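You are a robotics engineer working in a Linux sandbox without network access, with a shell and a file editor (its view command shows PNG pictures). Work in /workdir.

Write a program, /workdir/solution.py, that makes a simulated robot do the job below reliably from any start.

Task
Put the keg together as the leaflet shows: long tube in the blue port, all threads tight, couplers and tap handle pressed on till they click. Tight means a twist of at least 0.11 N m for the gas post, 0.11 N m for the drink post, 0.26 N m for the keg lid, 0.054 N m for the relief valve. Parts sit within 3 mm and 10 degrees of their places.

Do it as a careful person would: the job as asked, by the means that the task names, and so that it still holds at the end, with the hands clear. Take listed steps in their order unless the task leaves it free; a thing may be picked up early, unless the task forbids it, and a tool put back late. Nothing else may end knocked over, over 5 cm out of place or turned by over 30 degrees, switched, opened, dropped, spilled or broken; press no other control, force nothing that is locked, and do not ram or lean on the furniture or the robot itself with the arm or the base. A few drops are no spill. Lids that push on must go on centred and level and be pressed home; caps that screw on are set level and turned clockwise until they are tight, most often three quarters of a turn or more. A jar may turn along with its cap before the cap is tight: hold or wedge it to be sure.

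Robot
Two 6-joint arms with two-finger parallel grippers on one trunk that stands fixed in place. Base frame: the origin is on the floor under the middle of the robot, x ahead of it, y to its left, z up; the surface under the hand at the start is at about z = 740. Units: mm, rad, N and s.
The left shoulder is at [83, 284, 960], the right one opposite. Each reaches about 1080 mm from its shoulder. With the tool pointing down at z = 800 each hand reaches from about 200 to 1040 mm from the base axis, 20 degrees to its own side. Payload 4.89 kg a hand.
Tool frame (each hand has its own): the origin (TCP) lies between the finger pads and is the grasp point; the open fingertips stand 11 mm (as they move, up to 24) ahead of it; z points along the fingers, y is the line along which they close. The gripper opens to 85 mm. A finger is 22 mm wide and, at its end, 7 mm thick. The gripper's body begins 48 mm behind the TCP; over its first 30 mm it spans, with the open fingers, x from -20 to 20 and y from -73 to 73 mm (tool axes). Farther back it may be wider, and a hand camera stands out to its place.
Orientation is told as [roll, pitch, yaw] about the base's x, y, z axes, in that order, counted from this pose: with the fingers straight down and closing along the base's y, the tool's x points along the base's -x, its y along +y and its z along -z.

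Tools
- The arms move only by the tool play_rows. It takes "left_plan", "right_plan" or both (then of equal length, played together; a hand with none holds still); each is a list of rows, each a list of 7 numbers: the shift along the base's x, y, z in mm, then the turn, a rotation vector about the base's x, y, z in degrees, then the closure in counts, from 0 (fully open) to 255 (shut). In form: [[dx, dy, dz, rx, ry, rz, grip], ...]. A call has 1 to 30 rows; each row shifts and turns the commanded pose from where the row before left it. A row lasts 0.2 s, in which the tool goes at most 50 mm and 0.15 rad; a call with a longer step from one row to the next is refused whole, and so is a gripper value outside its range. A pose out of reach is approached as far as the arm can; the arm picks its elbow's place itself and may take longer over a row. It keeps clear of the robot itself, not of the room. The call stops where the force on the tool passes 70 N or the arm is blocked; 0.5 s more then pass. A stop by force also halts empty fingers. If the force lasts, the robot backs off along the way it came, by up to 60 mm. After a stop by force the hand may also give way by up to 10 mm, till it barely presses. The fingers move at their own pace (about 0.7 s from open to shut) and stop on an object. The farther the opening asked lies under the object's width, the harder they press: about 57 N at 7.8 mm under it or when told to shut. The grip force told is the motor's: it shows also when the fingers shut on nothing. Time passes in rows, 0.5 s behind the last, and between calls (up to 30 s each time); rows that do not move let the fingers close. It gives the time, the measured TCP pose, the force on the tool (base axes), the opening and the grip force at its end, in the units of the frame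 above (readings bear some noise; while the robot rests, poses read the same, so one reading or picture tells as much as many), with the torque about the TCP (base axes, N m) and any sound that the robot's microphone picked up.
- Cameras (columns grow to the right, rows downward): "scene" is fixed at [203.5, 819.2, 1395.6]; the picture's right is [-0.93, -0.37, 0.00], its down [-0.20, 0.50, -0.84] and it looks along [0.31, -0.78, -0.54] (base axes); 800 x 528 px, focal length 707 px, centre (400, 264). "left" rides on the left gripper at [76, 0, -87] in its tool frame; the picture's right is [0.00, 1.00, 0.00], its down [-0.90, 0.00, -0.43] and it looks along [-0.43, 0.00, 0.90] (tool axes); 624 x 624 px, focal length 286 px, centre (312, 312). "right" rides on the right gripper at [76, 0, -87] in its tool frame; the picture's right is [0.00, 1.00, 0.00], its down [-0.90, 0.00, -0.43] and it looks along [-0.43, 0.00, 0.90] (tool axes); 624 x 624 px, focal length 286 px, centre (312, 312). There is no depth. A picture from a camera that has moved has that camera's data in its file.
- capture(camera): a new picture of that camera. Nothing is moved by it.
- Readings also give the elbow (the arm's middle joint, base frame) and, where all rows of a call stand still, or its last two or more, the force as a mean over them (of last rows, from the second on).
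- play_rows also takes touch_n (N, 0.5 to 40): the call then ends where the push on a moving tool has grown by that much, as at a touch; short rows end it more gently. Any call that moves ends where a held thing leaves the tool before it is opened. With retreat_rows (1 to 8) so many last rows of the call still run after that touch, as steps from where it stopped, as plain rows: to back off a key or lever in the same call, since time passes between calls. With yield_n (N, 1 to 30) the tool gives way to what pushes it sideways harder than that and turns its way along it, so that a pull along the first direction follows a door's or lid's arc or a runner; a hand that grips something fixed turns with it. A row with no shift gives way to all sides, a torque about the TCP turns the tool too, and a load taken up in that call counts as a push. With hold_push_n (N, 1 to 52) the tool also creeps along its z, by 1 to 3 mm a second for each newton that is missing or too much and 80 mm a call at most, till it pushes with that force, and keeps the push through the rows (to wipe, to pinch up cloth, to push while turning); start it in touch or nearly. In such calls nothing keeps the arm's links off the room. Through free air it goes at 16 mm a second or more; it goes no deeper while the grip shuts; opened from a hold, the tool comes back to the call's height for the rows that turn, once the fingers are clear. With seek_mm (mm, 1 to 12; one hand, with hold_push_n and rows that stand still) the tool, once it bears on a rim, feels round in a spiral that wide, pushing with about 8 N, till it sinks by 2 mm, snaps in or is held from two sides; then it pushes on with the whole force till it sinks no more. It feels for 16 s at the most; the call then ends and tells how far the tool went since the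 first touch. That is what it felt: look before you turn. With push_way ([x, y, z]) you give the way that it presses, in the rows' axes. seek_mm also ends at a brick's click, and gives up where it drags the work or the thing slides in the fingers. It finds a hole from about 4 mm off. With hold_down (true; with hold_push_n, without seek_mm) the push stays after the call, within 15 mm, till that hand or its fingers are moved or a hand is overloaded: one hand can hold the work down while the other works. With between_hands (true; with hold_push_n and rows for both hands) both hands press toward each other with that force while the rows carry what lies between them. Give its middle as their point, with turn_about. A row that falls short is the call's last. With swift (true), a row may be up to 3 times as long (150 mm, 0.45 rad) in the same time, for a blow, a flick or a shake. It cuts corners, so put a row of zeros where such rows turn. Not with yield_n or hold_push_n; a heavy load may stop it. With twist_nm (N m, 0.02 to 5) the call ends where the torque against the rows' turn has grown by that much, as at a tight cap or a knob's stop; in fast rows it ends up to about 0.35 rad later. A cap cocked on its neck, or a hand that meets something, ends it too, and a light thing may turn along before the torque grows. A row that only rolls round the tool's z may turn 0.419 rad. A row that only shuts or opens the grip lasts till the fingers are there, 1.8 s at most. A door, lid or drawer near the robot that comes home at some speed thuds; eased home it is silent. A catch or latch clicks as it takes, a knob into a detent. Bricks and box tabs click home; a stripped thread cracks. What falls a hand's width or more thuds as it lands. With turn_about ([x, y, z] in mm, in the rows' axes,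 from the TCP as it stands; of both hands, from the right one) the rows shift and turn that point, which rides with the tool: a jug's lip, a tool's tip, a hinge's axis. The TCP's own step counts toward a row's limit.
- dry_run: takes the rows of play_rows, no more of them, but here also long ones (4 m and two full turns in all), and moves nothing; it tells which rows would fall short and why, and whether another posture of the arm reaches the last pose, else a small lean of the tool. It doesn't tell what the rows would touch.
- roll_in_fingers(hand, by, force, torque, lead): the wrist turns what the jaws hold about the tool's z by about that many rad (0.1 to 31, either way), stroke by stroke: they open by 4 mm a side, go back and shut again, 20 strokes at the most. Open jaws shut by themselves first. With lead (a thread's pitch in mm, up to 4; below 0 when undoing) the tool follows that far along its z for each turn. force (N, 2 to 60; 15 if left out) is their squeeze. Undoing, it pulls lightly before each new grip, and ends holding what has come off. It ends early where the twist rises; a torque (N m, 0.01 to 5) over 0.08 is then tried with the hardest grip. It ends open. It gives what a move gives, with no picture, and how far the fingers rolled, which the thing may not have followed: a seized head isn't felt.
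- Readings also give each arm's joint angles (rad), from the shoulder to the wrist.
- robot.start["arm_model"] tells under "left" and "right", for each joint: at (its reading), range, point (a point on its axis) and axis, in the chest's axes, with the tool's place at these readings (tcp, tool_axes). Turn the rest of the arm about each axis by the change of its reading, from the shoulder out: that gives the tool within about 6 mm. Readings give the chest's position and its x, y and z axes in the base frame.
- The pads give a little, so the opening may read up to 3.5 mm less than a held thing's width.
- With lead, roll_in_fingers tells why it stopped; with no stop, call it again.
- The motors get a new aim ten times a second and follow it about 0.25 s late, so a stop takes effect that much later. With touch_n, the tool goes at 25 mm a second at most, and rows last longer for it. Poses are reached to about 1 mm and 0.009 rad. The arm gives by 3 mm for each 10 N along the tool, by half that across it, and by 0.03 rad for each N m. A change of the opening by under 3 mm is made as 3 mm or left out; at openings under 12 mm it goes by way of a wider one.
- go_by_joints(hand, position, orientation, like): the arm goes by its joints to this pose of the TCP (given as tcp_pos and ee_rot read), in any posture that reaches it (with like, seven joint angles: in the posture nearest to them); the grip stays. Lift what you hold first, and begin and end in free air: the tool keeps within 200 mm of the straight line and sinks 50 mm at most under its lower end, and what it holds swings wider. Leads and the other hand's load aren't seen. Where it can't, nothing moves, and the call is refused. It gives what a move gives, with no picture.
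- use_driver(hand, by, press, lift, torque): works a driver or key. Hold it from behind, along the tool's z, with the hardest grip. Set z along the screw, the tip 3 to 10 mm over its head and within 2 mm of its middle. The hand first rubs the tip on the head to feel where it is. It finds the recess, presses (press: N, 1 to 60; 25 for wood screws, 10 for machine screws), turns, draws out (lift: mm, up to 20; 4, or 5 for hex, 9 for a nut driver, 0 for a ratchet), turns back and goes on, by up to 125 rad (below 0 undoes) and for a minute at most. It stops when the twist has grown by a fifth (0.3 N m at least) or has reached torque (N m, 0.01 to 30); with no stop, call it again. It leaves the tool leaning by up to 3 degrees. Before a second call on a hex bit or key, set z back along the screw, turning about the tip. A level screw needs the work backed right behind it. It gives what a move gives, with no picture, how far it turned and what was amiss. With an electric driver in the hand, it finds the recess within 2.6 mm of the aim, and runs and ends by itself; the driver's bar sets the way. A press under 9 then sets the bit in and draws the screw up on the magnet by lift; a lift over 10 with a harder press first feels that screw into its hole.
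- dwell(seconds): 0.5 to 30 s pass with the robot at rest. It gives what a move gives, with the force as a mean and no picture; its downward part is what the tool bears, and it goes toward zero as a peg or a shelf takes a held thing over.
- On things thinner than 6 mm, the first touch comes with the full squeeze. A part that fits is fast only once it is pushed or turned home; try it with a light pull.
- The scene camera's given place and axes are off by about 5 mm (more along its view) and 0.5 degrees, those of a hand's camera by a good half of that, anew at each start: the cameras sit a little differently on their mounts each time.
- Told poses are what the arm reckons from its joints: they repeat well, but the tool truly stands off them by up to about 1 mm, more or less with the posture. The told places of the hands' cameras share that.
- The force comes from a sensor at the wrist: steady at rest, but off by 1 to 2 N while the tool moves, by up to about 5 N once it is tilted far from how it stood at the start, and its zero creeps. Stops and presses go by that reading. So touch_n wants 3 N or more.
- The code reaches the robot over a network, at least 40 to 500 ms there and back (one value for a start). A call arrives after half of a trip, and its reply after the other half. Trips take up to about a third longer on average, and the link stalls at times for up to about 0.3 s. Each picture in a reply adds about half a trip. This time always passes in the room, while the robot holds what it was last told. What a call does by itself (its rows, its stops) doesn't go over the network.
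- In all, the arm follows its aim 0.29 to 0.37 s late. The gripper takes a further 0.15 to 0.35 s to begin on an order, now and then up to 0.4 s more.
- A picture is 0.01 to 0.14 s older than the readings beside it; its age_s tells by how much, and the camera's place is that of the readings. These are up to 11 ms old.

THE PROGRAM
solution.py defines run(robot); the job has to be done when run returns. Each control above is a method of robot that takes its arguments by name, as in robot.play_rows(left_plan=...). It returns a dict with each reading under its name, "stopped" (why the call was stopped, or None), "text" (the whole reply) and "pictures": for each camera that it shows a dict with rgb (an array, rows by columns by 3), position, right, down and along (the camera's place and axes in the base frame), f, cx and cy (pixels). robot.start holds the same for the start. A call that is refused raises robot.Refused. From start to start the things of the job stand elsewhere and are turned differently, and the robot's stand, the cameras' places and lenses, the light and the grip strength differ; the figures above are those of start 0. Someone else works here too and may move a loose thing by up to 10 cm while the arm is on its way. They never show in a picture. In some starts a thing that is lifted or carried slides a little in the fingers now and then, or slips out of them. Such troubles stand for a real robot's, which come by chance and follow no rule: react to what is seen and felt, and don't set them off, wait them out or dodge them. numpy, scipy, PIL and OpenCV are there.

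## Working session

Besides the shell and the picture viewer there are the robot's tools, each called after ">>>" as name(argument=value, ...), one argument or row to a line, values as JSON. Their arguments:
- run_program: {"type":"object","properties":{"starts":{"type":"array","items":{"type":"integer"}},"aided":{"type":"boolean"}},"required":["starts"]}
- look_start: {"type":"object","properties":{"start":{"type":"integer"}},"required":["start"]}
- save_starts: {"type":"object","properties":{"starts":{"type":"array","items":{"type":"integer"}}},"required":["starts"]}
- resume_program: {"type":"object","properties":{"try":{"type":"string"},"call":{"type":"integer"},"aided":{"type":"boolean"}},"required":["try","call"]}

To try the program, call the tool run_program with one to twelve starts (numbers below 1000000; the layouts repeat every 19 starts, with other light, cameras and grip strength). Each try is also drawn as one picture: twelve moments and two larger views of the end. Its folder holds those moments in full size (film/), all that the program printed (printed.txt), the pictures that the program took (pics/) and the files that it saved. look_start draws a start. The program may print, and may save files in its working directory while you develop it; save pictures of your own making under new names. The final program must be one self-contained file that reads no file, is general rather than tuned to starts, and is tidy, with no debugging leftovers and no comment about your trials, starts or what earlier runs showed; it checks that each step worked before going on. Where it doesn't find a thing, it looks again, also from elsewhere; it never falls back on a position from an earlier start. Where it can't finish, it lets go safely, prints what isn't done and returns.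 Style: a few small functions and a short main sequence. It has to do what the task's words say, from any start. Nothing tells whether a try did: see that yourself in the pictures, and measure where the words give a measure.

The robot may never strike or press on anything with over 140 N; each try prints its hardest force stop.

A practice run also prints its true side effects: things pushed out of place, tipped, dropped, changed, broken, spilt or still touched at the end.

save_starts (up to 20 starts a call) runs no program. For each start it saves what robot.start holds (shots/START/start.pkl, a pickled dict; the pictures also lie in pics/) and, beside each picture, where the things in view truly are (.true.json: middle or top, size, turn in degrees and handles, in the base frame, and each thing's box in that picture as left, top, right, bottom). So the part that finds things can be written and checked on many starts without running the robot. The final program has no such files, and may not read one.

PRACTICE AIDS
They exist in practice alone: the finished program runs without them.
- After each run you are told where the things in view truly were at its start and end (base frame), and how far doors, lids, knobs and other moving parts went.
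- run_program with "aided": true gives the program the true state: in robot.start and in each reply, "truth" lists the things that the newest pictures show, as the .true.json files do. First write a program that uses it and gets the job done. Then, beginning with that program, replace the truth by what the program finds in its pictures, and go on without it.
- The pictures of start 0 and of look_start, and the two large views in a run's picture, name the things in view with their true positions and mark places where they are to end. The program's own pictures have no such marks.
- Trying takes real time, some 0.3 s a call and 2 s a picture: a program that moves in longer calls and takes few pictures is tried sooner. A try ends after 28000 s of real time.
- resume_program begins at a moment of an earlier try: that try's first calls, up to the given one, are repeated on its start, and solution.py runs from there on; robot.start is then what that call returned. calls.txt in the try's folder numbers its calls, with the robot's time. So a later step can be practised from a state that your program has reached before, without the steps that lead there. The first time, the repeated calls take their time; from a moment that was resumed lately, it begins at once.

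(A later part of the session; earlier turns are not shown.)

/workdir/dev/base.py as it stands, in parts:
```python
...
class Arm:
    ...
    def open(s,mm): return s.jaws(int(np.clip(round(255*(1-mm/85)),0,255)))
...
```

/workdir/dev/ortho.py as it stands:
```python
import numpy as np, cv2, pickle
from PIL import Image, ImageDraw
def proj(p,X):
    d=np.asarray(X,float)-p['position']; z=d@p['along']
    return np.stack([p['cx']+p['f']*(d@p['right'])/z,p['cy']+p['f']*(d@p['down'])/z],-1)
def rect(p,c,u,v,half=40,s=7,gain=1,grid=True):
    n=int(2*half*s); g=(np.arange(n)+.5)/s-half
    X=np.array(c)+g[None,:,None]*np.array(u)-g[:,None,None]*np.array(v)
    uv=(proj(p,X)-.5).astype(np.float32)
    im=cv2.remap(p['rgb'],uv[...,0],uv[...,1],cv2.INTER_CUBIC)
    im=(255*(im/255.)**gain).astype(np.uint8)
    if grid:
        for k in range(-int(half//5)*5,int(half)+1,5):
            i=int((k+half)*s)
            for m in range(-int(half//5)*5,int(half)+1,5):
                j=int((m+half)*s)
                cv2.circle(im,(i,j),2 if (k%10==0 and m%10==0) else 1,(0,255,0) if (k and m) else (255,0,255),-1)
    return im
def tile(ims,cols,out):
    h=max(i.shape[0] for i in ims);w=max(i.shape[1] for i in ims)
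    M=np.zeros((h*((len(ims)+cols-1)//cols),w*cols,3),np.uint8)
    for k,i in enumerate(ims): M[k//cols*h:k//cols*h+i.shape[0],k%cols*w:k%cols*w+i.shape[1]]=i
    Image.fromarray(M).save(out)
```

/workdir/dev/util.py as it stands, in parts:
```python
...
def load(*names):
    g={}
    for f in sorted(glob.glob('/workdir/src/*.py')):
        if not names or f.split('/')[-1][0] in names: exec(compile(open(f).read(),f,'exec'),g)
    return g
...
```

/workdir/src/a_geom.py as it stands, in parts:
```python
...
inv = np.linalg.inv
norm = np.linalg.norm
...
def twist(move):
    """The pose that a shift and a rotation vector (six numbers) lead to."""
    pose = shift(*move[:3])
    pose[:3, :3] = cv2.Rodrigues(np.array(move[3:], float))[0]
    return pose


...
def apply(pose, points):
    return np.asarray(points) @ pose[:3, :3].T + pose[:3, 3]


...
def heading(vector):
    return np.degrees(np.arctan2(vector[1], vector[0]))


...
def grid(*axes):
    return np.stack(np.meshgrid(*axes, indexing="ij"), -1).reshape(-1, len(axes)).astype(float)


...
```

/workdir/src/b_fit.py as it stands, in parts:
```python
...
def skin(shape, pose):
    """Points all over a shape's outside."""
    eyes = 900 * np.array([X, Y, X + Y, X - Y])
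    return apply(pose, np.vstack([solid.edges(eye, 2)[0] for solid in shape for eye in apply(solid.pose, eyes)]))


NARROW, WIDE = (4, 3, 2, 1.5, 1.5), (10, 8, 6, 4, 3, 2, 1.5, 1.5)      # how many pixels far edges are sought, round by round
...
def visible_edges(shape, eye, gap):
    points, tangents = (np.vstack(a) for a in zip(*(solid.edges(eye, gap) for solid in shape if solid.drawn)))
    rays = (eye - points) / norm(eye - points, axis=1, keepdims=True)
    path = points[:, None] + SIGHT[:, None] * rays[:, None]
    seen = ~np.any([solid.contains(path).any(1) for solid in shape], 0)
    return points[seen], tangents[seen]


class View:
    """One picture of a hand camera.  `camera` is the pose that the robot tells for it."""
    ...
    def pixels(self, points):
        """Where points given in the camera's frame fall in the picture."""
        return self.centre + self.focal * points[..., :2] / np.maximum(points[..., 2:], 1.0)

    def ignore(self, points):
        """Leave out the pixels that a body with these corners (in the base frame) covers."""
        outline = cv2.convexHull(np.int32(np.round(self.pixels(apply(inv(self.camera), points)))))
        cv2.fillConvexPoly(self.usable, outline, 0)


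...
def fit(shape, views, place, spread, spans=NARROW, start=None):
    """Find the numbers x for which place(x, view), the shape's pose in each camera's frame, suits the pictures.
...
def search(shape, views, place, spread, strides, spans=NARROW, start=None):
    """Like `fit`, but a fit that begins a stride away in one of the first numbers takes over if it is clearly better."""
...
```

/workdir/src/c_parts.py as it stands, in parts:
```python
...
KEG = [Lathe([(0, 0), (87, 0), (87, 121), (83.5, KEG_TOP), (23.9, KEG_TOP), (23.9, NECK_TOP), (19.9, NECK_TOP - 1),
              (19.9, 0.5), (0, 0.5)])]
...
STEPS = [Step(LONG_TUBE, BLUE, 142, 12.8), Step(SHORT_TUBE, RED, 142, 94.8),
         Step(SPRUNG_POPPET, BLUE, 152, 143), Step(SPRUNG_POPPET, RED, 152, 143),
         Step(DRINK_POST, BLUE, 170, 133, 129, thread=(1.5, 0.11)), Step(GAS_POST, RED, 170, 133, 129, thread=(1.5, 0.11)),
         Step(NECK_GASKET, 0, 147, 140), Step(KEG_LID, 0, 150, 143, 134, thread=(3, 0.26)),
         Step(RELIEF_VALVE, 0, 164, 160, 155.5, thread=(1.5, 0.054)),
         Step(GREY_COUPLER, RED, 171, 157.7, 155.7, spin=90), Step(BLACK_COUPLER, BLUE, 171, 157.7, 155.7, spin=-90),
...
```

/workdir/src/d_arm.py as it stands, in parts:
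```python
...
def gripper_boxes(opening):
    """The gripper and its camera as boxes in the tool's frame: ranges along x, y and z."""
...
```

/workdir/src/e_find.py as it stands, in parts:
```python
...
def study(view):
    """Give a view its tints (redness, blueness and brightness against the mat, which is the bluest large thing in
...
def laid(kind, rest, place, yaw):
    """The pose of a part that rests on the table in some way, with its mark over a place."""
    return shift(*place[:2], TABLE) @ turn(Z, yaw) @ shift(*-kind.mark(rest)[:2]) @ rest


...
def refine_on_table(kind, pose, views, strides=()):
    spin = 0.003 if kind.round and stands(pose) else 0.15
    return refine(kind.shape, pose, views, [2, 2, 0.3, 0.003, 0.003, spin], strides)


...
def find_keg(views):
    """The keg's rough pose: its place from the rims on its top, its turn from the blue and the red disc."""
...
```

View /workdir/view/m.jpg

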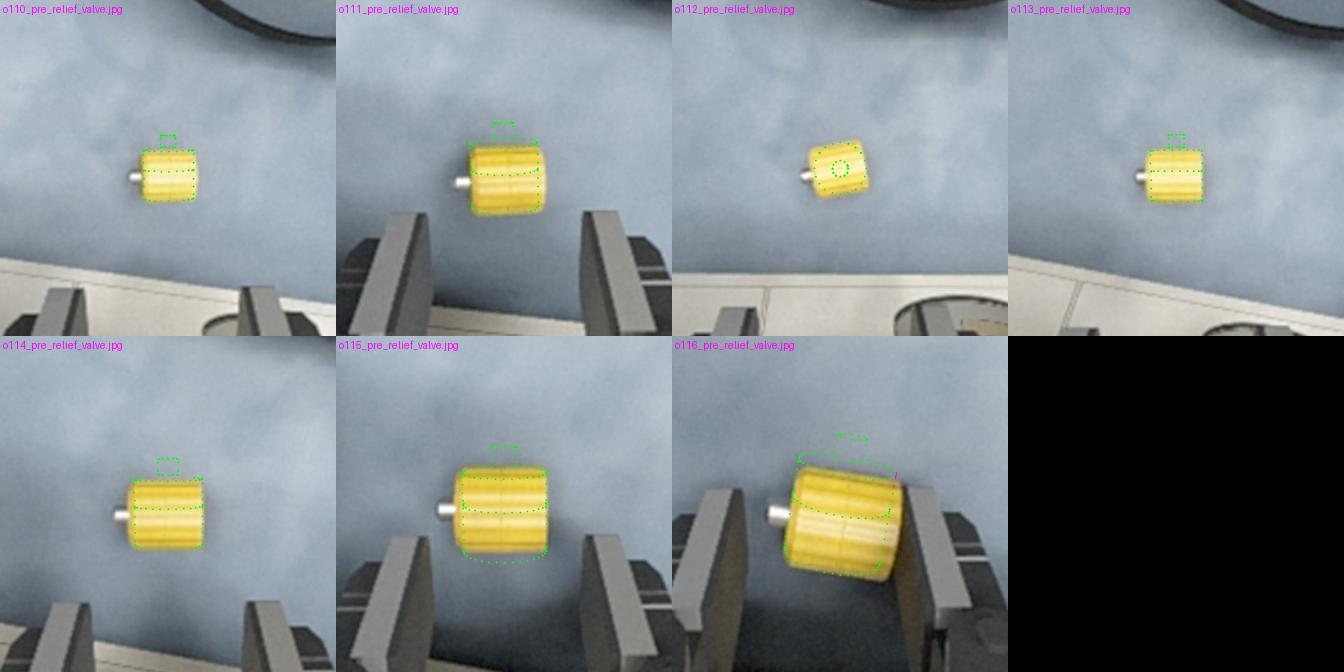

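```bash
cd /workdir; for r in runs/02[5-8]_*; do echo == $r; grep -v 'hardest press of base, trunk or arm so far: [0-9]* N stops so far: [0-9]*$' $r/log.txt | grep -A0 -B2 'twist lid' | cut -c1-260; done; grep -h "left the tool" -B2 runs/02*/log.txt | grep -v dry_run | cut -c1-160
```

```text
== runs/025_start39
== runs/025_start40
   #549 roll_in_fingers fingers rolled: 14.835 strokes: 6
   #550 roll_in_fingers fingers rolled: 3.875 strokes: 4 stopped: the twist at the wrist rose to the torque asked for
#556 t1192 twist lid [0.38]
== runs/025_start41
   #619 roll_in_fingers fingers rolled: 14.661 strokes: 6
   #620 roll_in_fingers fingers rolled: 4.171 strokes: 6 stopped: the twist at the wrist rose to the torque asked for
#626 t1365 twist lid [0.42]
== runs/025_start55
== runs/026_start39
   #738 roll_in_fingers fingers rolled: 14.661 strokes: 6
   #739 roll_in_fingers fingers rolled: 0.209 strokes: 2 stopped: the twist at the wrist rose to the torque asked for
#794 t1529 twist lid [0.03 0.05 0.06 0.03 0.05 0.07 0.06 0.05 0.04 0.04 0.03 0.05 0.06 0.06 0.06 0.07 0.07 0.04 0.05 0.06 0.06 0.06 0.04 0.04 0.07 0.05 0.06 0.05 0.04 0.06 0.05 0.06 0.04 0.04 0.06 0.04 0.04 0.05 0.06
--
#906 t1744 inspect lid [-0.09  0.08 -7.91  0.47  0.09  0.  ] 0.53 T [-0.7  1.2] z[135. 165.] tilt 0 yaw 88.0
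   #910 roll_in_fingers fingers rolled: 2.81 strokes: 4 stopped: the twist at the wrist rose to the torque asked for
#918 t1797 twist lid [0.04 0.21 0.37]
== runs/026_start4
   #600 roll_in_fingers fingers rolled: 14.486 strokes: 6
   #601 roll_in_fingers fingers rolled: 4.433 strokes: 4 stopped: the twist at the wrist rose to the torque asked for
#607 t1189 twist lid [0.51]
--
#729 t1418 inspect lid [ 0.13 -0.17 -9.29 -0.34 -0.13 -0.  ] 0.49 T [0.6 1. ] z[134. 164.] tilt 0 yaw 1.0
   #733 roll_in_fingers fingers rolled: 0.0 strokes: 2 stopped: the twist at the wrist rose to the torque asked for
#740 t1451 twist lid [0.26 0.42]
== runs/026_start5
   #583 roll_in_fingers fingers rolled: 14.835 strokes: 6
   #584 roll_in_fingers fingers rolled: 3.892 strokes: 5 stopped: the twist at the wrist rose to the torque asked for
#594 t1180 twist lid [0.04 0.16 0.16 0.17 0.39]
== runs/026_start55
   #584 roll_in_fingers fingers rolled: 14.486 strokes: 6
   #585 roll_in_fingers fingers rolled: 4.346 strokes: 5 stopped: the twist at the wrist rose to the torque asked for
#595 t1171 twist lid [0.13 0.2  0.26 0.3  0.42]
== runs/027_start10
== runs/027_start11
== runs/027_start9
== runs/028_start12
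#1492 t2807 inspect lid [ 0.2   0.14 -0.43  0.07  0.06 -0.  ] 0.53 T [ 0.9 -1.3] z[143. 173.] tilt 0 yaw 12.0
   #1496 roll_in_fingers hardest press of base, trunk or arm so far: 80 N stops so far: 1 fingers rolled: 15.813 strokes: 8 stopped: the twist at the wrist rose to the torque asked for
#1571 t3020 twist lid 70 [0.02 0.04 0.04 0.04 0.05 0.05 0.05 0.05 0.03 0.01 0.01 0.03]
#1582 t3036 keg [ 0.7   1.62 -0.21] 0.45
#1582 t3036 inspect lid [ 0.24  0.23  0.41  0.16 -0.15  0.  ] 0.51 T [ 0.5 -1. ] z[135. 165.] tilt 0 yaw 105.0
#1662 t3170 twist lid 70 [ 0.01  0.02  0.01  0.02  0.02  0.03  0.04  0.    0.01  0.01 -0.01 -0.01]
#1669 t3181 keg [ 0.61  1.35 -0.15] 0.45
#1669 t3181 inspect lid [ 0.26  0.35 -0.57  0.35 -0.12 -0.  ] 0.52 T [ 0.9 -1.6] z[134. 164.] tilt 0 yaw 19.0
#1690 t3217 twist lid 10 [0.03 0.04 0.05 0.05 0.08 0.08 0.12 0.22 0.31 0.53]
== runs/028_start13
== runs/028_start14
== runs/028_start15
   #1318 roll_in_fingers fingers rolled: 14.661 strokes: 6
   #1319 roll_in_fingers fingers rolled: 1.187 strokes: 3 stopped: the twist at the wrist rose to the torque asked for
#1394 t2498 twist lid 70 [ 0.03  0.04  0.03  0.04  0.04  0.06  0.04  0.    0.05  0.02  0.01 -0.04]
#1402 t2510 keg [ 0.81  1.1  -0.24] 0.54
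#1402 t2510 inspect lid [ 0.04  0.15  0.37  0.08 -0.13 -0.  ] 0.56 T [ 0.4 -2. ] z[135. 165.] tilt 0 yaw 41.0
#1480 t2634 twist lid 70 [ 0.02  0.02  0.01  0.02  0.05  0.02  0.01  0.03  0.03  0.02  0.01 -0.02]
#1488 t2645 keg [ 0.58  1.01 -0.14] 0.55
#1488 t2645 inspect lid [-0.02  0.2  -0.24  0.24 -0.12  0.  ] 0.56 T [ 0.4 -1.6] z[134. 164.] tilt 0 yaw -43.0
#1506 t2676 twist lid 8 [0.02 0.04 0.06 0.11 0.13 0.2  0.3  0.4 ]
#119 t213 pre long tube 0.44 [-0.04  0.25 -0.41]
#120 t215 grasp long tube left w 13.7 gf 26.3 lean 0
   #121 play_rows stopped in row 2 (left hand): the held thing left the tool; the commanded pose is now the measured one
#121 t216 trouble the left arm was stopped: stopped in row 2 (left hand): the held thing left the tool; the commanded pose is now the measured one
--
#753 t1497 pre gas coupler 0.47 [-1.86  0.47 -2.89]
#754 t1498 grasp gas coupler right w 29.5 gf 34.4 lean 0
   #757 play_rows stopped in row 4 (right hand): the held thing left the tool; the commanded pose is now the measured one
#757 t1502 trouble the right arm was stopped: stopped in row 4 (right hand): the held thing left the tool; the commanded pose is now the measured one
--
#711 t1186 rival 0.343 0.299
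#711 t1186 pre poppet 0.34 [ 0.91 -0.08  0.9 ]
   #712 play_rows stopped in row 1 (left hand): the held thing left the tool; the commanded pose is now the measured one
--
#126 t225 pre long tube 0.41 [ 1.41  0.42 -0.38]
#127 t226 grasp long tube left w 14.3 gf 26.6 lean 0
   #129 play_rows stopped in row 3 (left hand): the held thing left the tool; the commanded pose is now the measured one
#129 t229 trouble the left arm was stopped: stopped in row 3 (left hand): the held thing left the tool; the commanded pose is now the measured one
--
#2411 t4299 pre tap coupler 0.53 [-10.02   0.08  -3.68]
#2412 t4301 grasp tap coupler right w 30.1 gf 23.1 lean 0
   #2413 play_rows stopped in row 2 (right hand): the held thing left the tool; the commanded pose is now the measured one
#2413 t4302 trouble the right arm was stopped: stopped in row 2 (right hand): the held thing left the tool; the commanded pose is now the measured one
```

```bash
cd /workdir; grep -n 'roll_in' runs/028_start12/calls.txt | cut -c1-300; grep -n 'roll_in' runs/028_start12/log.txt | cut -c1-400;  grep -n 'roll_in' runs/026_start4/log.txt | cut -c1-400
```

```text
662:662 1215.0 s roll_in_fingers
1165:1165 2206.6 s roll_in_fingers
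1496:1496 2896.0 s roll_in_fingers
148:   #662 roll_in_fingers fingers rolled: 18.047 strokes: 8 stopped: the twist at the wrist rose to the torque asked for
484:   #1165 roll_in_fingers hardest press of base, trunk or arm so far: 80 N stops so far: 1 fingers rolled: 17.872 strokes: 8 stopped: the twist at the wrist rose to the torque asked for
784:   #1496 roll_in_fingers hardest press of base, trunk or arm so far: 80 N stops so far: 1 fingers rolled: 15.813 strokes: 8 stopped: the twist at the wrist rose to the torque asked for
98:   #386 roll_in_fingers fingers rolled: 17.628 strokes: 7
99:   #387 roll_in_fingers fingers rolled: 0.681 strokes: 2 stopped: the twist at the wrist rose to the torque asked for
125:   #486 roll_in_fingers fingers rolled: 17.802 strokes: 7
126:   #487 roll_in_fingers fingers rolled: 0.681 strokes: 2 stopped: the twist at the wrist rose to the torque asked for
160:   #600 roll_in_fingers fingers rolled: 14.486 strokes: 6
161:   #601 roll_in_fingers fingers rolled: 4.433 strokes: 4 stopped: the twist at the wrist rose to the torque asked for
173:   #733 roll_in_fingers fingers rolled: 0.0 strokes: 2 stopped: the twist at the wrist rose to the torque asked for
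203:   #849 roll_in_fingers fingers rolled: 17.628 strokes: 7
204:   #850 roll_in_fingers fingers rolled: 0.681 strokes: 2 stopped: the twist at the wrist rose to the torque asked for
```

```bash
cd /workdir; grep -v 'dry_run\| cal ' runs/028_start15/log.txt | grep -v 'found [^l]\|found lid' | head -120 | cut -c1-200; ls runs/028_start15/*long_tube* | head -60
```

```text
#113 t177 found long tube [(0.051, 1), (0.018, 256)]
#114 t177 choice long tube grasps left 0.0 14 [-0.    0.01]
#120 t217 pre long tube 0.47 [ 0.46  0.49 -0.37]
#122 t220 pre long tube 0.41 [ 0.27  0.58 -0.37]
#124 t223 pre long tube 0.42 [ 1.02  0.37 -0.37]
#126 t225 pre long tube 0.41 [ 1.41  0.42 -0.38]
#127 t226 grasp long tube left w 14.3 gf 26.6 lean 0
   #129 play_rows stopped in row 3 (left hand): the held thing left the tool; the commanded pose is now the measured one
#129 t229 trouble the left arm was stopped: stopped in row 3 (left hand): the held thing left the tool; the commanded pose is now the measured one
#227 t390 found long tube [(0.056, 16), (0.039, 35), (0.023, 357)]
#228 t390 choice long tube grasps left 0.0 8 [-0.  0.]
#235 t431 rival 0.434 0.336
#235 t431 pre long tube 0.43 [ 2.52  1.19 16.08]
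#239 t439 choice long tube grasps left 0.0 8 [-0.  0.]
#244 t447 rival 0.438 0.438
#244 t447 pre long tube 0.44 [ 2.    1.24 16.06]
#246 t451 rival 0.351 0.354
#246 t451 pre long tube 0.35 [ 1.89  0.35 15.99]
#248 t454 rival 0.336 0.336
#248 t454 pre long tube 0.34 [ 1.82 -0.45 15.94]
#250 t456 rival 0.366 0.367
#250 t456 pre long tube 0.37 [ 2.06 -1.07 15.89]
#251 t458 grasp long tube left w 7.3 gf 42.5 lean 0
#260 t474 held long tube [-3.51  1.24  0.78 -0.4   0.    0.  ] 0.38 [-1.59 15.96  8.89] tilt 44.5 T [480.0, 182.0, 1116.0] z[331. 421.] tilt 58 yaw 118.0
#269 t485 offer long tube [-0.2   0.4  -0.98 -1.38 -0.13 -0.12] 0.33 [-0.97 14.39  8.74]
#272 t489 grasp long tube right w 14.3 gf 27.2 lean 43
#280 t503 held long tube [ 1.29  0.64  0.22  4.08  0.21 -0.  ] 0.30 [ 2.96 12.71 -3.35] tilt 4.3 T [565.0, -40.0, 963.0] z[154. 293.] tilt 11 yaw 107.0
#280 t503 keg [0.48 0.07 0.08] 0.59
#287 t513 side [-2.84  0.03  0.08  0.03] 0.43
#288 t513 held long tube [-2.07  0.1   2.26 -4.03 -0.28 -0.  ] 0.35 [-2.58 12.6  -0.71] tilt 0.2 T [565.0, -40.0, 963.0] z[154. 293.] tilt 11 yaw 107.0
#292 t516 side [-2.92 -0.02  0.01  0.01] 0.44
#293 t516 held long tube [ 0.01 -0.1   0.07 -0.05 -0.04 -0.  ] 0.33 [-2.27 12.6  -0.83] tilt 0.2 T [565.0, -41.0, 966.0] z[157. 296.] tilt 11 yaw 107.0
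#298 t527 down long tube [  0.26  -0.53 111.83]
#302 t531 down long tube [ -0.19   2.27 111.94]
#304 t534 down long tube [  0.1   -1.43 111.73]
#308 t538 down long tube [ -0.39   0.76 111.93]
#310 t540 down long tube [  0.36  -0.41 111.83]
#313 t544 down long tube [ -0.83  -0.66 111.83]
#316 t547 down long tube [  1.54   0.13 112.03]
#320 t551 down long tube [ -0.33   1.66 111.93]
#322 t553 down long tube [ -0.29  -2.04 111.93]
#325 t557 down long tube [ -1.9    0.59 111.93]
#327 t559 down long tube [  1.66  -0.75 111.93]
#331 t563 down long tube [ -1.73  -1.09 111.83]
#333 t566 down long tube [  1.26   1.54 112.03]
#338 t570 held long tube [ 0.92 -0.23  0.47  4.51 -0.37 -0.  ] 0.32 [-0.22 10.31 -0.52] tilt 4.4 T [562.0, -43.0, 966.0] z[156. 296.] tilt 10 yaw 107.0
#338 t570 keg [ 0.19 -0.06  0.01] 0.59
#343 t577 side [-3.35  0.15 -0.09 -0.05] 0.45
#344 t577 held long tube [-1.26  0.05  2.17 -1.79 -0.09 -0.  ] 0.39 [-3.67 11.28  1.82] tilt 2.6 T [562.0, -42.0, 966.0] z[156. 296.] tilt 10 yaw 107.0
#346 t579 side [-3.35 -0.1  -0.15 -0.04] 0.45
#347 t579 held long tube [ 0.1  -0.28 -0.43  0.22 -0.11 -0.  ] 0.38 [-2.34 10.17  2.06] tilt 0.3 T [565.0, -43.0, 969.0] z[159. 299.] tilt 9 yaw 107.0
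#355 t593 down long tube [ -0.09   1.47 110.16]
#357 t595 down long tube [ -0.47   0.02 110.34]
#359 t597 down long tube [  0.08  -1.36 110.14]
#363 t601 down long tube [ -0.92   2.14 110.46]
#365 t604 down long tube [  0.84  -1.23 110.44]
#367 t606 down long tube [ -0.83  -0.8  110.14]
#369 t609 down long tube [  1.93   0.99 110.46]
#371 t611 down long tube [ -0.37   1.32 110.44]
#375 t615 down long tube [  0.07  -2.06 110.44]
#379 t619 down long tube [ -1.18   1.22 110.46]
#383 t624 down long tube [  0.96  -0.77 110.34]
#386 t627 down long tube [ -2.03  -0.93 110.34]
#388 t629 down long tube [  1.41   0.41 110.14]
#388 t629 trouble the long tube does not go into its place
#510 t817 found long tube [(0.109, 2), (0.032, 66), (0.029, 328)]
#511 t817 choice long tube pinches left 12.0 8.0 [-0.  0.]
#519 t857 rival 0.339 0.337
#519 t857 pre long tube 0.34 [-2.31  1.21 -0.89]
#521 t861 rival 0.359 0.359
#521 t861 pre long tube 0.36 [-2.74  1.7  -1.05]
#523 t864 rival 0.356 0.322
#523 t864 pre long tube 0.36 [-2.64 -0.16 -0.79]
#525 t866 rival 0.369 0.366
#525 t866 pre long tube 0.37 [-2.53  0.2  -0.8 ]
#526 t868 grasp long tube left w 8.0 gf 46.9 lean 0
#536 t891 choice long tube grasps right 0.0 8 [-0.  0.]
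#543 t902 rival 0.385 0.294
#543 t902 pre long tube 0.39 [-1.81  0.66 -0.89]
#548 t910 choice long tube grasps right 0.0 8 [-0.  0.]
#555 t920 rival 0.573 0.573
#555 t920 pre long tube 0.57 [-3.    0.12 -0.86]
#557 t924 rival 0.544 0.543
#557 t924 pre long tube 0.54 [-3.04  0.31 -1.1 ]
#559 t927 rival 0.531 0.529
#559 t927 pre long tube 0.53 [-3.23  0.21 -1.47]
#561 t929 rival 0.49 0.488
#561 t929 pre long tube 0.49 [-3.23  0.26 -1.43]
#562 t931 grasp long tube right w 8.0 gf 41.9 lean 0
#573 t948 held long tube [ 0.55 -0.28  0.16  0.38 -0.02  0.  ] 0.50 [-0.57 -0.89 -1.12] tilt 45.1 T [410.0, -1.0, 1104.0] z[307. 420.] tilt 45 yaw -150.0
#582 t958 offer long tube [-0.39 -0.63 -0.18  0.12 -0.16  0.16] 0.40 [ 0.33 -0.16 -1.04]
#585 t962 grasp long tube left w 14.0 gf 27.2 lean 45
#603 t985 held long tube [-0.91 -0.58 -0.23  0.65 -0.68  0.  ] 0.58 [-1.2   1.87  0.32] tilt 1.2 T [566.0, -52.0, 967.0] z[158. 297.] tilt 1 yaw -139.0
#603 t985 keg [-2.09 -0.84  0.14] 0.51
#606 t991 side [ 2.61  0.81  0.64 -0.17] 0.51
#607 t991 held long tube [ 0.46  0.3  -0.9  -0.26 -0.15  0.  ] 0.62 [ 0.25  1.57 -0.58] tilt 1.2 T [567.0, -52.0, 967.0] z[157. 297.] tilt 1 yaw -140.0
#609 t993 side [ 2.56  0.73  0.74 -0.18] 0.50
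#610 t993 held long tube [ 0.14 -0.64 -0.35  0.23  0.11  0.  ] 0.62 [ 0.29  0.28 -0.51] tilt 0.2 T [565.0, -54.0, 966.0] z[157. 296.] tilt 0 yaw -140.0
#617 t1016 down long tube [0.3  0.17 1.11]
#625 t1025 keg [-0.05  0.08  0.09] 0.43
#625 t1025 inspect long tube [-0.04  0.06 -0.68 -0.28 -0.03  0.  ] 0.50 T [62.1  1. ] z[ 13. 152.] tilt 0 yaw -140.0
#629 t1033 choice short tube grasps left 0.0 14 [0.   0.01]
#635 t1041 pre short tube 0.54 [0.24 0.93 0.7 ]
#637 t1045 pre short tube 0.50 [0.49 0.64 0.7 ]
#639 t1047 pre short tube 0.49 [0.6  0.8  0.71]
#641 t1049 pre short tube 0.43 [0.19 0.79 0.72]
#642 t1051 grasp short tube left w 14.0 gf 27.6 lean 0
#649 t1059 held short tube [-0.95 -0.77  1.    0.23 -0.14  0.  ] 0.50 [-0.26  0.49  1.32] tilt 0.3 T [571.0, 70.0, 925.0] z[157. 214.] tilt 1 yaw -138.0
#649 t1059 keg [-0.69 -0.21 -0.23] 0.48
#655 t1068 side [2.61 1.56 0.17 0.02] 0.49
#656 t1068 held short tube [ 0.82 -0.11 -1.03  0.17 -0.44  0.  ] 0.50 [0.57 0.58 0.29] tilt 0.7 T [571.0, 70.0, 925.0] z[157. 214.] tilt 1 yaw -138.0
#660 t1071 side [2.64 1.59 0.23 0.06] 0.50
#661 t1071 held short tube [-0.24 -0.1  -0.43 -0.2  -0.23  0.  ] 0.54 [ 0.62  0.39 -0.14] tilt 0.2 T [570.0, 70.0, 925.0] z[157. 214.] tilt 0 yaw -138.0
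#666 t1085 down short tube [-0.21  0.24  0.18]
#673 t1093 keg [0.33 0.   0.07] 0.39
#673 t1093 inspect short tube [ 0.25 -0.09  0.02  0.18  0.07  0.  ] 0.44 T [-62.2   0.3] z[ 95. 152.] tilt 0 yaw -138.0
#676 t1100 choice poppet grasps left 0.0 8.6 [ 0. -0.]
#683 t1109 pre poppet 0.42 [ 0.34  0.24 -0.79]
#685 t1112 pre poppet 0.51 [ 1.14  0.39 -0.79]
#687 t1115 pre poppet 0.43 [ 0.97  0.38 -0.8 ]
runs/028_start15/o001_pre_long_tube.jpg
runs/028_start15/o002_pre_long_tube.jpg
runs/028_start15/o003_pre_long_tube.jpg
runs/028_start15/o004_pre_long_tube.jpg
runs/028_start15/o005_pre_long_tube.jpg
runs/028_start15/o006_pre_long_tube.jpg
runs/028_start15/o007_pre_long_tube.jpg
runs/028_start15/o008_pre_long_tube.jpg
runs/028_start15/o009_pre_long_tube.jpg
runs/028_start15/o010_held_long_tube.jpg
runs/028_start15/o011_offer_long_tube.jpg
runs/028_start15/o012_held_long_tube.jpg
runs/028_start15/o013_held_long_tube.jpg
runs/028_start15/o014_held_long_tube.jpg
runs/028_start15/o015_held_long_tube.jpg
runs/028_start15/o016_held_long_tube.jpg
runs/028_start15/o017_held_long_tube.jpg
runs/028_start15/o018_pre_long_tube.jpg
runs/028_start15/o019_pre_long_tube.jpg
runs/028_start15/o020_pre_long_tube.jpg
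runs/028_start15/o021_pre_long_tube.jpg
runs/028_start15/o022_pre_long_tube.jpg
runs/028_start15/o023_pre_long_tube.jpg
runs/028_start15/o024_pre_long_tube.jpg
runs/028_start15/o025_pre_long_tube.jpg
runs/028_start15/o026_pre_long_tube.jpg
runs/028_start15/o027_held_long_tube.jpg
runs/028_start15/o028_offer_long_tube.jpg
runs/028_start15/o029_held_long_tube.jpg
runs/028_start15/o030_held_long_tube.jpg
runs/028_start15/o031_held_long_tube.jpg
runs/028_start15/o032_insp_long_tube.jpg
runs/028_start15/o033_insp_long_tube.jpg
```

```bash
cd /workdir; cat dev/v8.py dev/v10.py dev/base.py; ls runs/028_start15/pics | sort -n | sed -n '150,200p' | tr '\n' ' '; cat runs/028_start15/pics/269_right.json
```

```text
# rebuild the bench of a survey from saved pictures: v8.py run last_call first_step width
import os; os.environ['OMP_NUM_THREADS']=os.environ['OPENBLAS_NUM_THREADS']='1'
from util import *
import cv2; cv2.setNumThreads(1)
from PIL import Image
g=load(); g['log']=lambda *a:print(a) if a[0]=='cal' else None; globals().update(g)
def pics(run,last,count):
    L=sorted((int(f.split('/')[-1].split('_')[0]),f) for f in glob.glob(f'/workdir/runs/{run}/pics/*.json') if 'true' not in f and 'scene' not in f)
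    out=[]
    import re; L=[x for x in L if x[0]>0]; word=''.join(f.split('_')[-1][0] for n,f in L); i=[m.start() for m in re.finditer('l{8}r{12}l{5}r{5}',word)][last]
    for n,f in L[i:i+count]:
        p=json.load(open(f)); p['rgb']=np.array(Image.open(f[:-4]+'png').convert('RGB')); out.append((f.split('_')[-1][:-5],p))
    return out
S=pickle.load(open('/workdir/shots/0/start.pkl','rb'))
class Rb: start=S
if __name__=='__main__':
    run,last,first=sys.argv[1],int(sys.argv[2]),int(sys.argv[3]); P=pics(run,last,30)
    M=np.eye(4); M[:3,:3]=Rotation.from_matrix(np.array([[0,1,0],[-.9,0,-.43],[-.43,0,.9]]).T).as_matrix(); M[:3,3]=76,0,-87
    def look(a):
        c,p=P.pop(0); assert c==a.name; v=View(p); tool=v.camera@inv(M)
        for box in gripper_boxes(float(sys.argv[4]) if c=='left' else float(sys.argv[5]))[:-2]: v.ignore(apply(tool,grid(*box)))
        return v
    Arm.look=look; Arm.travel=Arm.park=lambda *a:None
    b=Bench(Rb)
    for s in STEPS[:first]: b.built+=placed(s.kind.shape,s.pose(s.home))
    b.survey([s.kind for s in STEPS[first:]],1)
    pickle.dump((b.keg,b.mat,b.ground,[(p.kind.name,p.pose) for p in b.loose],first),open(f'/tmp/bench_{run}_{last}.pkl','wb'))
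    print([(p.kind.name,p.pose[:3,3].round().tolist(),stands(p.pose)) for p in b.loose][-5:])
import sys; sys.argv=['x']
from v8 import *
g['log']=lambda *a:print('   ',*[np.round(x,1) if not isinstance(x,str) else x for x in a])
Arm.can_travel=lambda *a:True
K={s.kind.name:s.kind for s in STEPS}
def bench(f):
    b=Bench(Rb); b.keg,b.mat,b.ground,L,first=pickle.load(open(f,'rb')); b.loose=[Loose(K[n],p) for n,p in L]
    for s in STEPS[:first]: b.built+=placed(s.kind.shape,s.pose(s.home))
    return b,first
if __name__=='__main__':
  for f in sorted(glob.glob('/tmp/bench_*')):
    b,first=bench(f); part=[p for p in b.loose if p.kind is STEPS[first].kind][-1]; print(f,part.kind.name,b.free_spot(),b.free_spot(skin(part.kind.shape,part.pose)-part.kind.mark(part.pose)))
    for w in (grasps,pinches):
        t=time.time(); c=choose(b,part,w); print('   ',w.__name__,c is not None,'%.1fs'%(time.time()-t), c and (apply(inv(part.pose),c[1][:3,3]).round(), round(heading(c[1][:3,0])-heading(part.pose[:3,2]))%180))
import numpy as np, time, pickle, cv2
from scipy.spatial.transform import Rotation as Rot
R0=np.diag([-1.,1,-1])
def rot(v): return Rot.from_rotvec(v).as_matrix()
def log(R): return Rot.from_matrix(R).as_rotvec()
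def Rz(d): return rot([0,0,np.radians(d)])
def Ry(d): return rot([0,np.radians(d),0])
def Rx(d): return rot([np.radians(d),0,0])
def unit(v): v=np.array(v,float); return v/np.linalg.norm(v)
CAM=np.array([76,0,-87.]); ALONG=np.array([-.4279,0,.9038])
J=[0,1,3,4,5,6]
np.set_printoptions(precision=2,suppress=True,linewidth=150)
class Arm:
    def __init__(s,robot,name,model=None):
        s.r=robot; s.n=name; 
        m=(model or robot.start['arm_model'])[name]
        s.q0=np.array(m['at'])[J]; s.lim=np.array(m['range'])[J]
        s.pt=np.array(m['point'])[J]+[0,0,960]; s.ax=np.array([unit(a) for a in np.array(m['axis'])[J]])
        s.tcp0=np.array(m['tcp'])+[0,0,960]; s.T0=Rot.from_matrix(np.array(m['tool_axes']).T).as_matrix()
        s.upd(robot.start); s.grip=0
    def fk(s,q):
        R=np.eye(3); t=np.zeros(3); P=[];A=[]
        for p,a,d in zip(s.pt,s.ax,q-s.q0):
            P.append(R@p+t); A.append(R@a); r=rot(a*d); t=t+R@(p-r@p); R=R@r
        return R@s.tcp0+t,R@s.T0,np.array(P),np.array(A)
    def ik(s,p,R):
        q=s.q0.copy()
        for i in range(60):
            p1,R1,P,A=s.fk(q); w=log(R@R1.T)
            e=np.r_[(p-p1)/300,w]
            if np.linalg.norm(e)<1e-3: break
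            Jm=np.c_[np.cross(A,p1-P)/300,A].T
            d=Jm.T@np.linalg.solve(Jm@Jm.T+1e-3*np.eye(6),e); q+=d*min(1,.4/np.abs(d).max())
        else: return None
        q[5]=(q[5]+np.pi)%(2*np.pi)-np.pi
        return q if (q>s.lim[:,0]).all() and (q<s.lim[:,1]).all() else None
    def upd(s,r):
        s.last=r; n=s.n
        s.p=np.array(r[n+'_tcp_pos'],float); s.R=Rot.from_euler('xyz',r[n+'_ee_rot']).as_matrix()@R0
        s.F=np.array(r[n+'_wrist_force']); s.M=np.array(r[n+'_moment']); s.w=r[n+'_gripper_width']; s.q=np.array(r[n+'_joint angles'])[J]
        s.gf=r[n+'_grasp_force']
        return r
    def show(s,tag=''):
        r=s.last
        std={'t','chest position','chest axes'}
        extra=[l for l in r['text'].split('\n') if not l.startswith(('left_','right_','t:','chest','left joints','right joints'))]
        print(tag,s.n[0],'t',r['t'],'p',s.p,'rot',np.degrees(r[s.n+'_ee_rot']),'F',s.F,'M',s.M,'w',s.w,'gf',s.gf,*extra)
    def play(s,rows,**k):
        return s.upd(s.r.play_rows(**{s.n+'_plan':[[float(x) for x in r] for r in rows]},**k))
    def go(s,p=None,R=None,step=40,**k):
        p=s.p if p is None else np.array(p,float); R=s.R if R is None else R
        w=log(R@s.R.T); d=p-s.p
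        n=int(max(1,np.ceil(np.linalg.norm(d)/step),np.ceil(np.linalg.norm(w)/.13)))
        if np.linalg.norm(w)>.3:
            q=s.ik(p,R); assert q is not None,('no ik',p,R)
            n=int(max(n,np.abs(q-s.q)[2:].sum()/.13))
            Rs=[s.R]+[s.fk(s.q+(q-s.q)*i/n)[1] for i in range(1,n)]+[R]
            ws=[log(b@a.T) for a,b in zip(Rs,Rs[1:])]
        else: ws=[w/n]*n
        rows=[[*(d/n),*np.degrees(w),s.grip] for w in ws]
        for i in range(0,n,30):
            r=s.play(rows[i:i+30],**k)
            if r['stopped']: break
        return r
    def fine(s,p,R,n=3):
        s.go(p,R)
        for i in range(n):
            if np.linalg.norm(p-s.p)<.25 and np.linalg.norm(log(R@s.R.T))<.002: break
            s.go(p,R)
    def jaws(s,counts):
        s.grip=counts; return s.play([[0,0,0,0,0,0,counts]])
    def open(s,mm): return s.jaws(int(np.clip(round(255*(1-mm/85)),0,255)))
    def snap(s): return s.r.capture(camera=s.n)
    def look(s,target,R,dist):
        s.go(np.array(target)-R@(ALONG*dist)-R@CAM,R)
        return s.snap()
307_right.png 319_right.json 319_right.png 326_left.json 326_left.png 327_right.json 327_right.png 331_left.json 331_left.png 332_right.json 332_right.png 379_right.json 379_right.png 384_left.json 384_left.png 385_right.json 385_right.png 387_left.json 387_left.png 388_right.json 388_right.png 446_left.json 446_left.png 451_left.json 451_left.png 454_left.json 454_left.png 457_left.json 457_left.png 459_left.json 459_left.png 465_left.json 465_left.png 467_left.json 467_left.png 470_left.json 470_left.png 481_right.json 481_right.png 484_right.json 484_right.png 487_right.json 487_right.png 490_right.json 490_right.png 494_right.json 494_right.png 496_right.json 496_right.png 498_right.json 498_right.png cat: runs/028_start15/pics/269_right.json: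 No such file or directory
```

```bash
cd /workdir; cat dev/util.py; cat > dev/w0.py <<'E'
import os; os.environ['OMP_NUM_THREADS']=os.environ['OPENBLAS_NUM_THREADS']='1'
from util import *
import cv2; cv2.setNumThreads(1)
from PIL import Image
g=load(); g['log']=lambda *a:None; globals().update(g)
np.set_printoptions(precision=2,suppress=True,linewidth=200)
K={s.kind.name:s.kind for s in STEPS}
MM=np.eye(4); MM[:3,:3]=Rotation.from_matrix(np.array([[0,1,0],[-.9,0,-.43],[-.43,0,.9]]).T).as_matrix(); MM[:3,3]=76,0,-87
class Run:
    def __init__(s,run):
        s.d=f'/workdir/runs/{run}'; s.P,s.T,s.S=pickle.load(open(s.d+'/data.pkl','rb')); s.F=pickle.load(open(s.d+'/fits.pkl','rb'))
        L=sorted((int(f.split('/')[-1].split('_')[0]),f) for f in glob.glob(s.d+'/pics/*.json') if 'true' not in f and 'scene' not in f)
        L=[x for x in L if x[0]>0]; assert len(L)==len(s.P),(len(L),len(s.P))
        s.files={p[0]:(f,p[3]) for p,(n,f) in zip(s.P,L)}
    def view(s,n):
        f,w=s.files[n]; p=json.load(open(f)); p['rgb']=np.array(Image.open(f[:-4]+'png').convert('RGB')); v=View(p); v.rgb=p['rgb']; v.tool=v.camera@inv(MM); v.width=w
        for box in gripper_boxes(w)[:-2]: v.ignore(apply(v.tool,grid(*box)))
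        return v
def show(items,out,half=80,s=2):
    ims=[]
    for view,shape,pose in items:
        pose=inv(view.camera)@pose
        pts,t=visible_edges(shape,inv(pose)[:3,3],3.5*np.linalg.norm(pose[:3,3])/view.focal)
        uv=view.pixels(apply(pose,pts)); c=(uv.min(0)+uv.max(0))/2
        M=np.array([[s,0,half*s-c[0]*s],[0,s,half*s-c[1]*s]],float)
        im=cv2.warpAffine(view.rgb,M,(2*half*s,2*half*s),flags=cv2.INTER_CUBIC); im=(255*(im/255.)**.7).astype(np.uint8)
        for p in uv: cv2.circle(im,tuple(np.round((p-c+half)*s).astype(int)),1,(0,255,0),-1)
        ims.append(im)
    while len(ims)%4: ims.append(ims[0]*0)
    Image.fromarray(np.vstack([np.hstack(ims[i:i+4]) for i in range(0,len(ims),4)])).save(out,quality=88)
E
cat > /tmp/t.py <<'E'
from w0 import *
R=Run('028_start12'); items=[]
for f in R.F:
    if f[1]=='table' and f[2]=='relief valve':
        kind=K[f[2]]; v=R.view(f[0]); pose=f[4]; t=time.time()
        p0,a0=refine_on_table(kind,pose,[v],(3,3))
        mark=kind.mark(pose); res=[]
        for yaw in range(0,360,45):
            p=laid(kind,kind.rests[0],mark,heading(p0[:3,2])+yaw)
            res.append((refine_on_table(kind,p,[v])[1],)+refine_on_table(kind,p,[v],(3,3))[::-1])
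        print(f[0],'%.2f'%a0,np.array([r[0] for r in res]),np.array([r[1] for r in res]),'%.1fs'%(time.time()-t)); items.append((v,kind.shape,max(res,key=lambda r:r[1])[2]))
show(items,'/workdir/view/m.jpg')
print({k:skin(K[k].shape,np.eye(4)).mean(0).round(1).tolist()+[K[k].length/2] for k in K})
E
cd dev; PYTHONPATH=. python3 /tmp/t.py
```

```text
import sys,pickle,glob,json,time
sys.path.insert(0,'/workdir/dev')
from ortho import tile,rect
import numpy as np
np.set_printoptions(precision=2,suppress=True,linewidth=160)
def load(*names):
    g={}
    for f in sorted(glob.glob('/workdir/src/*.py')):
        if not names or f.split('/')[-1][0] in names: exec(compile(open(f).read(),f,'exec'),g)
    return g
def overlay(g,view,shape,pose,half=60,s=4,gain=.7,centre=None):
    import cv2
    pts,t=g['visible_edges'](shape,g['inv'](pose)[:3,3],2.5*np.linalg.norm(pose[:3,3])/view.focal)
    uv=view.pixels(g['apply'](pose,pts)); c=(uv.min(0)+uv.max(0))/2 if centre is None else np.array(centre)
    M=np.array([[s,0,half*s-c[0]*s],[0,s,half*s-c[1]*s]],float)
    im=cv2.warpAffine(view.rgb,M,(2*half*s,2*half*s),flags=cv2.INTER_CUBIC)
    im=(255*(im/255.)**gain).astype(np.uint8)
    ok=g['sample'](view.usable,uv[None])[0]>0
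    for p,k in zip(uv,ok): cv2.circle(im,tuple(np.round((p-c+half)*s).astype(int)),1,(0,255,0) if k else (255,0,255),-1)
    return im
def datasets(): return sorted(glob.glob('/workdir/runs/00[89]_*/data.pkl'))
def dataset(g,f,calib=True):
    import os
    D,T=pickle.load(open(f,'rb')); V=[]
    for d in D:
        v=g['View'](d[2]); v.tool=g['shift'](*d[3]); v.tool[:3,:3]=d[4]; v.tag,v.hand=d[:2]; v.usable=g['beside_the_gripper'](v,d[5]); V.append(v)
    if calib:
        c=f.replace('data.pkl','cal.pkl')
        if not os.path.exists(c):
            k=[t for t in T if t['name']=='small keg'][0]; K=g['shift'](*k['centre'][:2],740)@g['turn'](g['Z'],k['yaw']); out={}
            for n in('left','right'):
                place=lambda x,v: g['inv'](v.camera@g['twist'](x[:6]))@K@g['twist']([x[6],x[7],0,0,0,x[8]])
                x,s=g['fit'](g['KEG'],[v for v in V if v.hand==n and v.tag=='keg'],place,[3,3,3,.006,.006,.006,5,5,.05],spans=(12,10,8,6,4,3,2,1.5,1.5))
                out[n]=g['twist'](x[:6])
            pickle.dump(out,open(c,'wb'))
        cal=pickle.load(open(c,'rb'))
        for v in V: v.camera=v.camera@cal[v.hand]
    return V,T
def replay(g,f):
    """survey views of a y1 data file, calibrated (cached)"""
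    import os
    P,T,S=pickle.load(open(f,'rb'))
    class Rb: start=S
    arms={n:g['Arm'](Rb,n) for n in('left','right')}; V={n:[] for n in arms}
    for n,cam,pic,rd in P:
        a=arms[cam]; v=g['View'](pic); M=np.eye(4); M[:3,:3]=g['Rotation'].from_matrix(np.array([[0,1,0],[-.9,0,-.43],[-.43,0,.9]]).T).as_matrix(); M[:3,3]=76,0,-87; a.pose=v.tool=v.camera@np.linalg.inv(M); v.hand=cam
        for box in g['gripper_boxes'](a.width)[:-2]: v.ignore(g['apply'](a.pose,g['grid'](*box)))
        V[cam].append(v)
    c=f.replace('data.pkl','cal.pkl')
    if not os.path.exists(c):
        k=T['small keg'][0]; K=g['shift'](*k['centre'][:2],740)@g['turn'](g['Z'],k['yaw']); out={}
        for n in V:
            place=lambda x,v: g['inv'](v.camera@g['twist'](x[:6]))@K@g['twist']([x[6],x[7],0,0,0,x[8]])
            x,s=g['fit'](g['KEG'],V[n][-5:],place,[3,3,3,.006,.006,.006,5,5,.05],g['WIDE'])
            out[n]=g['twist'](x[:6]),K@g['twist']([x[6],x[7],0,0,0,x[8]])
        pickle.dump(out,open(c,'wb'))
    cal=pickle.load(open(c,'rb')); far=[]
    for n in V:
        arms[n].mount,arms[n].keg=cal[n]
        for v in V[n]: v.camera=v.camera@cal[n][0]
        far+=[g['study'](v) for v in V[n][:-5]]
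    for v in far: v.ignore(g['skin'](g['KEG'][:1],cal['left'][1]))
    return far,T,arms
def shots(g,run,mounts=None):
    """all views of a y2 run by call number; calibrated from the first survey"""
    import os
    f=f'/workdir/runs/{run}/data.pkl'; P,T,S=pickle.load(open(f,'rb')); V={}
    M=np.eye(4); M[:3,:3]=g['Rotation'].from_matrix(np.array([[0,1,0],[-.9,0,-.43],[-.43,0,.9]]).T).as_matrix(); M[:3,3]=76,0,-87
    for n,cam,pic,rd in P:
        v=g['View'](pic); v.tool=v.camera@np.linalg.inv(M); v.hand=cam; v.n=n; v.width=rd.get('width',40) if isinstance(rd,dict) else rd; V[n]=v
        for box in g['gripper_boxes'](v.width)[:-2]: v.ignore(g['apply'](v.tool,g['grid'](*box)))
    L=list(V.values()); c=f.replace('data.pkl','cal.pkl')
    if not os.path.exists(c):
        out={}; K=g['find_keg']([g['study'](v) for v in L[:20]])
        for n,vs in (('left',L[20:25]),('right',L[25:30])):
            place=lambda x,v: g['inv'](v.camera@g['twist'](x[:6]))@K@g['twist']([x[6],x[7],0,0,0,x[8]])
            x,s=g['fit'](g['KEG'],vs,place,[3,3,3,.006,.006,.006,5,5,.05],g['WIDE'])
            out[n]=g['twist'](x[:6]),K@g['twist']([x[6],x[7],0,0,0,x[8]])
        pickle.dump(out,open(c,'wb'))
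    cal=pickle.load(open(c,'rb'))
    for v in L: v.camera=v.camera@cal[v.hand][0]
    return V,T,calTraceback (most recent call last):
  File "/tmp/t.py", line 1, in <module>
    from w0 import *
  File "/workdir/dev/w0.py", line 2, in <module>
    from util import *
  File "/workdir/dev/util.py", line 3, in <module>
    from ortho import tile,rect
  File "/workdir/dev/ortho.py", line 1, in <module>
    import numpy as np, cv2, pickle
ModuleNotFoundError: No module named 'cv2'
```

```bash
cd /workdir; cat > dev/py <<'E'
#!/bin/bash
cd /workdir/dev; PYTHONPATH=.:$PYTHONPATH exec python3 "$@"
E
chmod +x dev/py; dev/py /tmp/t.py
```

```text
1708 0.27 [0.22 0.14 0.22 0.17 0.37 0.18 0.32 0.16] [0.27 0.19 0.37 0.17 0.37 0.18 0.32 0.16] 0.4s
1710 0.27 [0.27 0.15 0.18 0.15 0.13 0.15 0.28 0.17] [0.27 0.18 0.33 0.15 0.28 0.18 0.28 0.17] 0.5s
1830 0.22 [0.21 0.16 0.11 0.16 0.33 0.15 0.25 0.17] [0.32 0.16 0.19 0.16 0.33 0.19 0.25 0.17] 0.4s
1946 0.34 [0.23 0.12 0.19 0.14 0.22 0.14 0.27 0.14] [0.34 0.12 0.32 0.14 0.33 0.14 0.27 0.14] 0.4s
1948 0.26 [0.25 0.12 0.16 0.12 0.18 0.15 0.25 0.12] [0.25 0.12 0.26 0.17 0.34 0.18 0.25 0.18] 0.5s
1950 0.30 [0.23 0.14 0.16 0.11 0.23 0.15 0.22 0.16] [0.3  0.14 0.27 0.14 0.29 0.2  0.22 0.19] 0.6s
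1952 0.23 [0.2  0.15 0.14 0.14 0.13 0.1  0.25 0.16] [0.23 0.15 0.34 0.14 0.13 0.16 0.42 0.16] 0.6s
{'long tube': [0.0, 0.0, 95.7, np.float64(69.3)], 'short tube': [0.0, 0.0, 39.4, np.float64(28.25)], 'poppet': [0.0, 0.0, 17.3, np.float64(13.75)], 'drink post': [0.0, 0.0, 18.7, np.float64(21.0)], 'gas post': [0.0, 0.0, 18.7, np.float64(21.0)], 'gasket': [0.0, 0.0, 6.0, np.float64(4.85)], 'lid': [0.0, 0.0, 11.2, np.float64(14.75)], 'relief valve': [0.0, 0.0, 10.8, np.float64(12.25)], 'gas coupler': [2.5, 0.0, 21.4, np.float64(22.0)], 'tap coupler': [7.3, 0.0, 23.4, np.float64(27.5)], 'tap handle': [0.0, 0.0, 24.7, np.float64(26.0)]}
```

```bash
cd /workdir; cat >> dev/w0.py <<'E'
import re
def calibrated(R):
    c=R.d+'/mounts.pkl'
    if not os.path.exists(c):
        ns=[p[0] for p in R.P]; V=[R.view(n) for n in ns[:30]]; Kg=find_keg([study(v) for v in V[:20]]); out={}
        for n,vs in (('left',V[20:25]),('right',V[25:30])):
            place=lambda x,v: inv(v.camera@twist(x[:6]))@Kg@twist([x[6],x[7],0,0,0,x[8]])
            sp=[3,3,3,.006,.006,.006,5,5,.05]
            x,_=fit(KEG[:1],vs,place,sp,(16,12,*WIDE)); x,s=search(KEG,vs,place,sp,(3,3,4,0,0,0,3,3,.05),WIDE,x); out[n]=twist(x[:6])
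        pickle.dump(out,open(c,'wb'))
    M=pickle.load(open(c,'rb')); raw=R.view; cam={p[0]:p[1] for p in R.P}
    def view(n):
        v=raw(n); v.camera=v.camera@M[cam[n]]; return v
    R.view=view; return R
E
cat > /tmp/t.py <<'E'
from w0 import *
D=[]
for d in sorted(glob.glob('/workdir/runs/02[0-9]_*/fits.pkl')):
    run=d.split('/')[-2]
    F=[f for f in pickle.load(open(d,'rb')) if f[1]=='table' and f[2]=='relief valve']
    if not F: continue
    try: R=calibrated(Run(run))
    except Exception as e: print(run,'skip',repr(e)[:80]); continue
    print(run,len(F))
    for f in F:
        v=R.view(f[0]); v.rgb=v.rgb; D.append((run,f[0],v.__dict__,f[4]))
pickle.dump(D,open('/tmp/valves.pkl','wb'))
E
dev/py /tmp/t.py
```

```text
021_start0 5
021_start6 5
025_start40 10
025_start41 5
026_start39 5
026_start4 5
026_start5 5
026_start55 10
028_start12 7
028_start15 22
```

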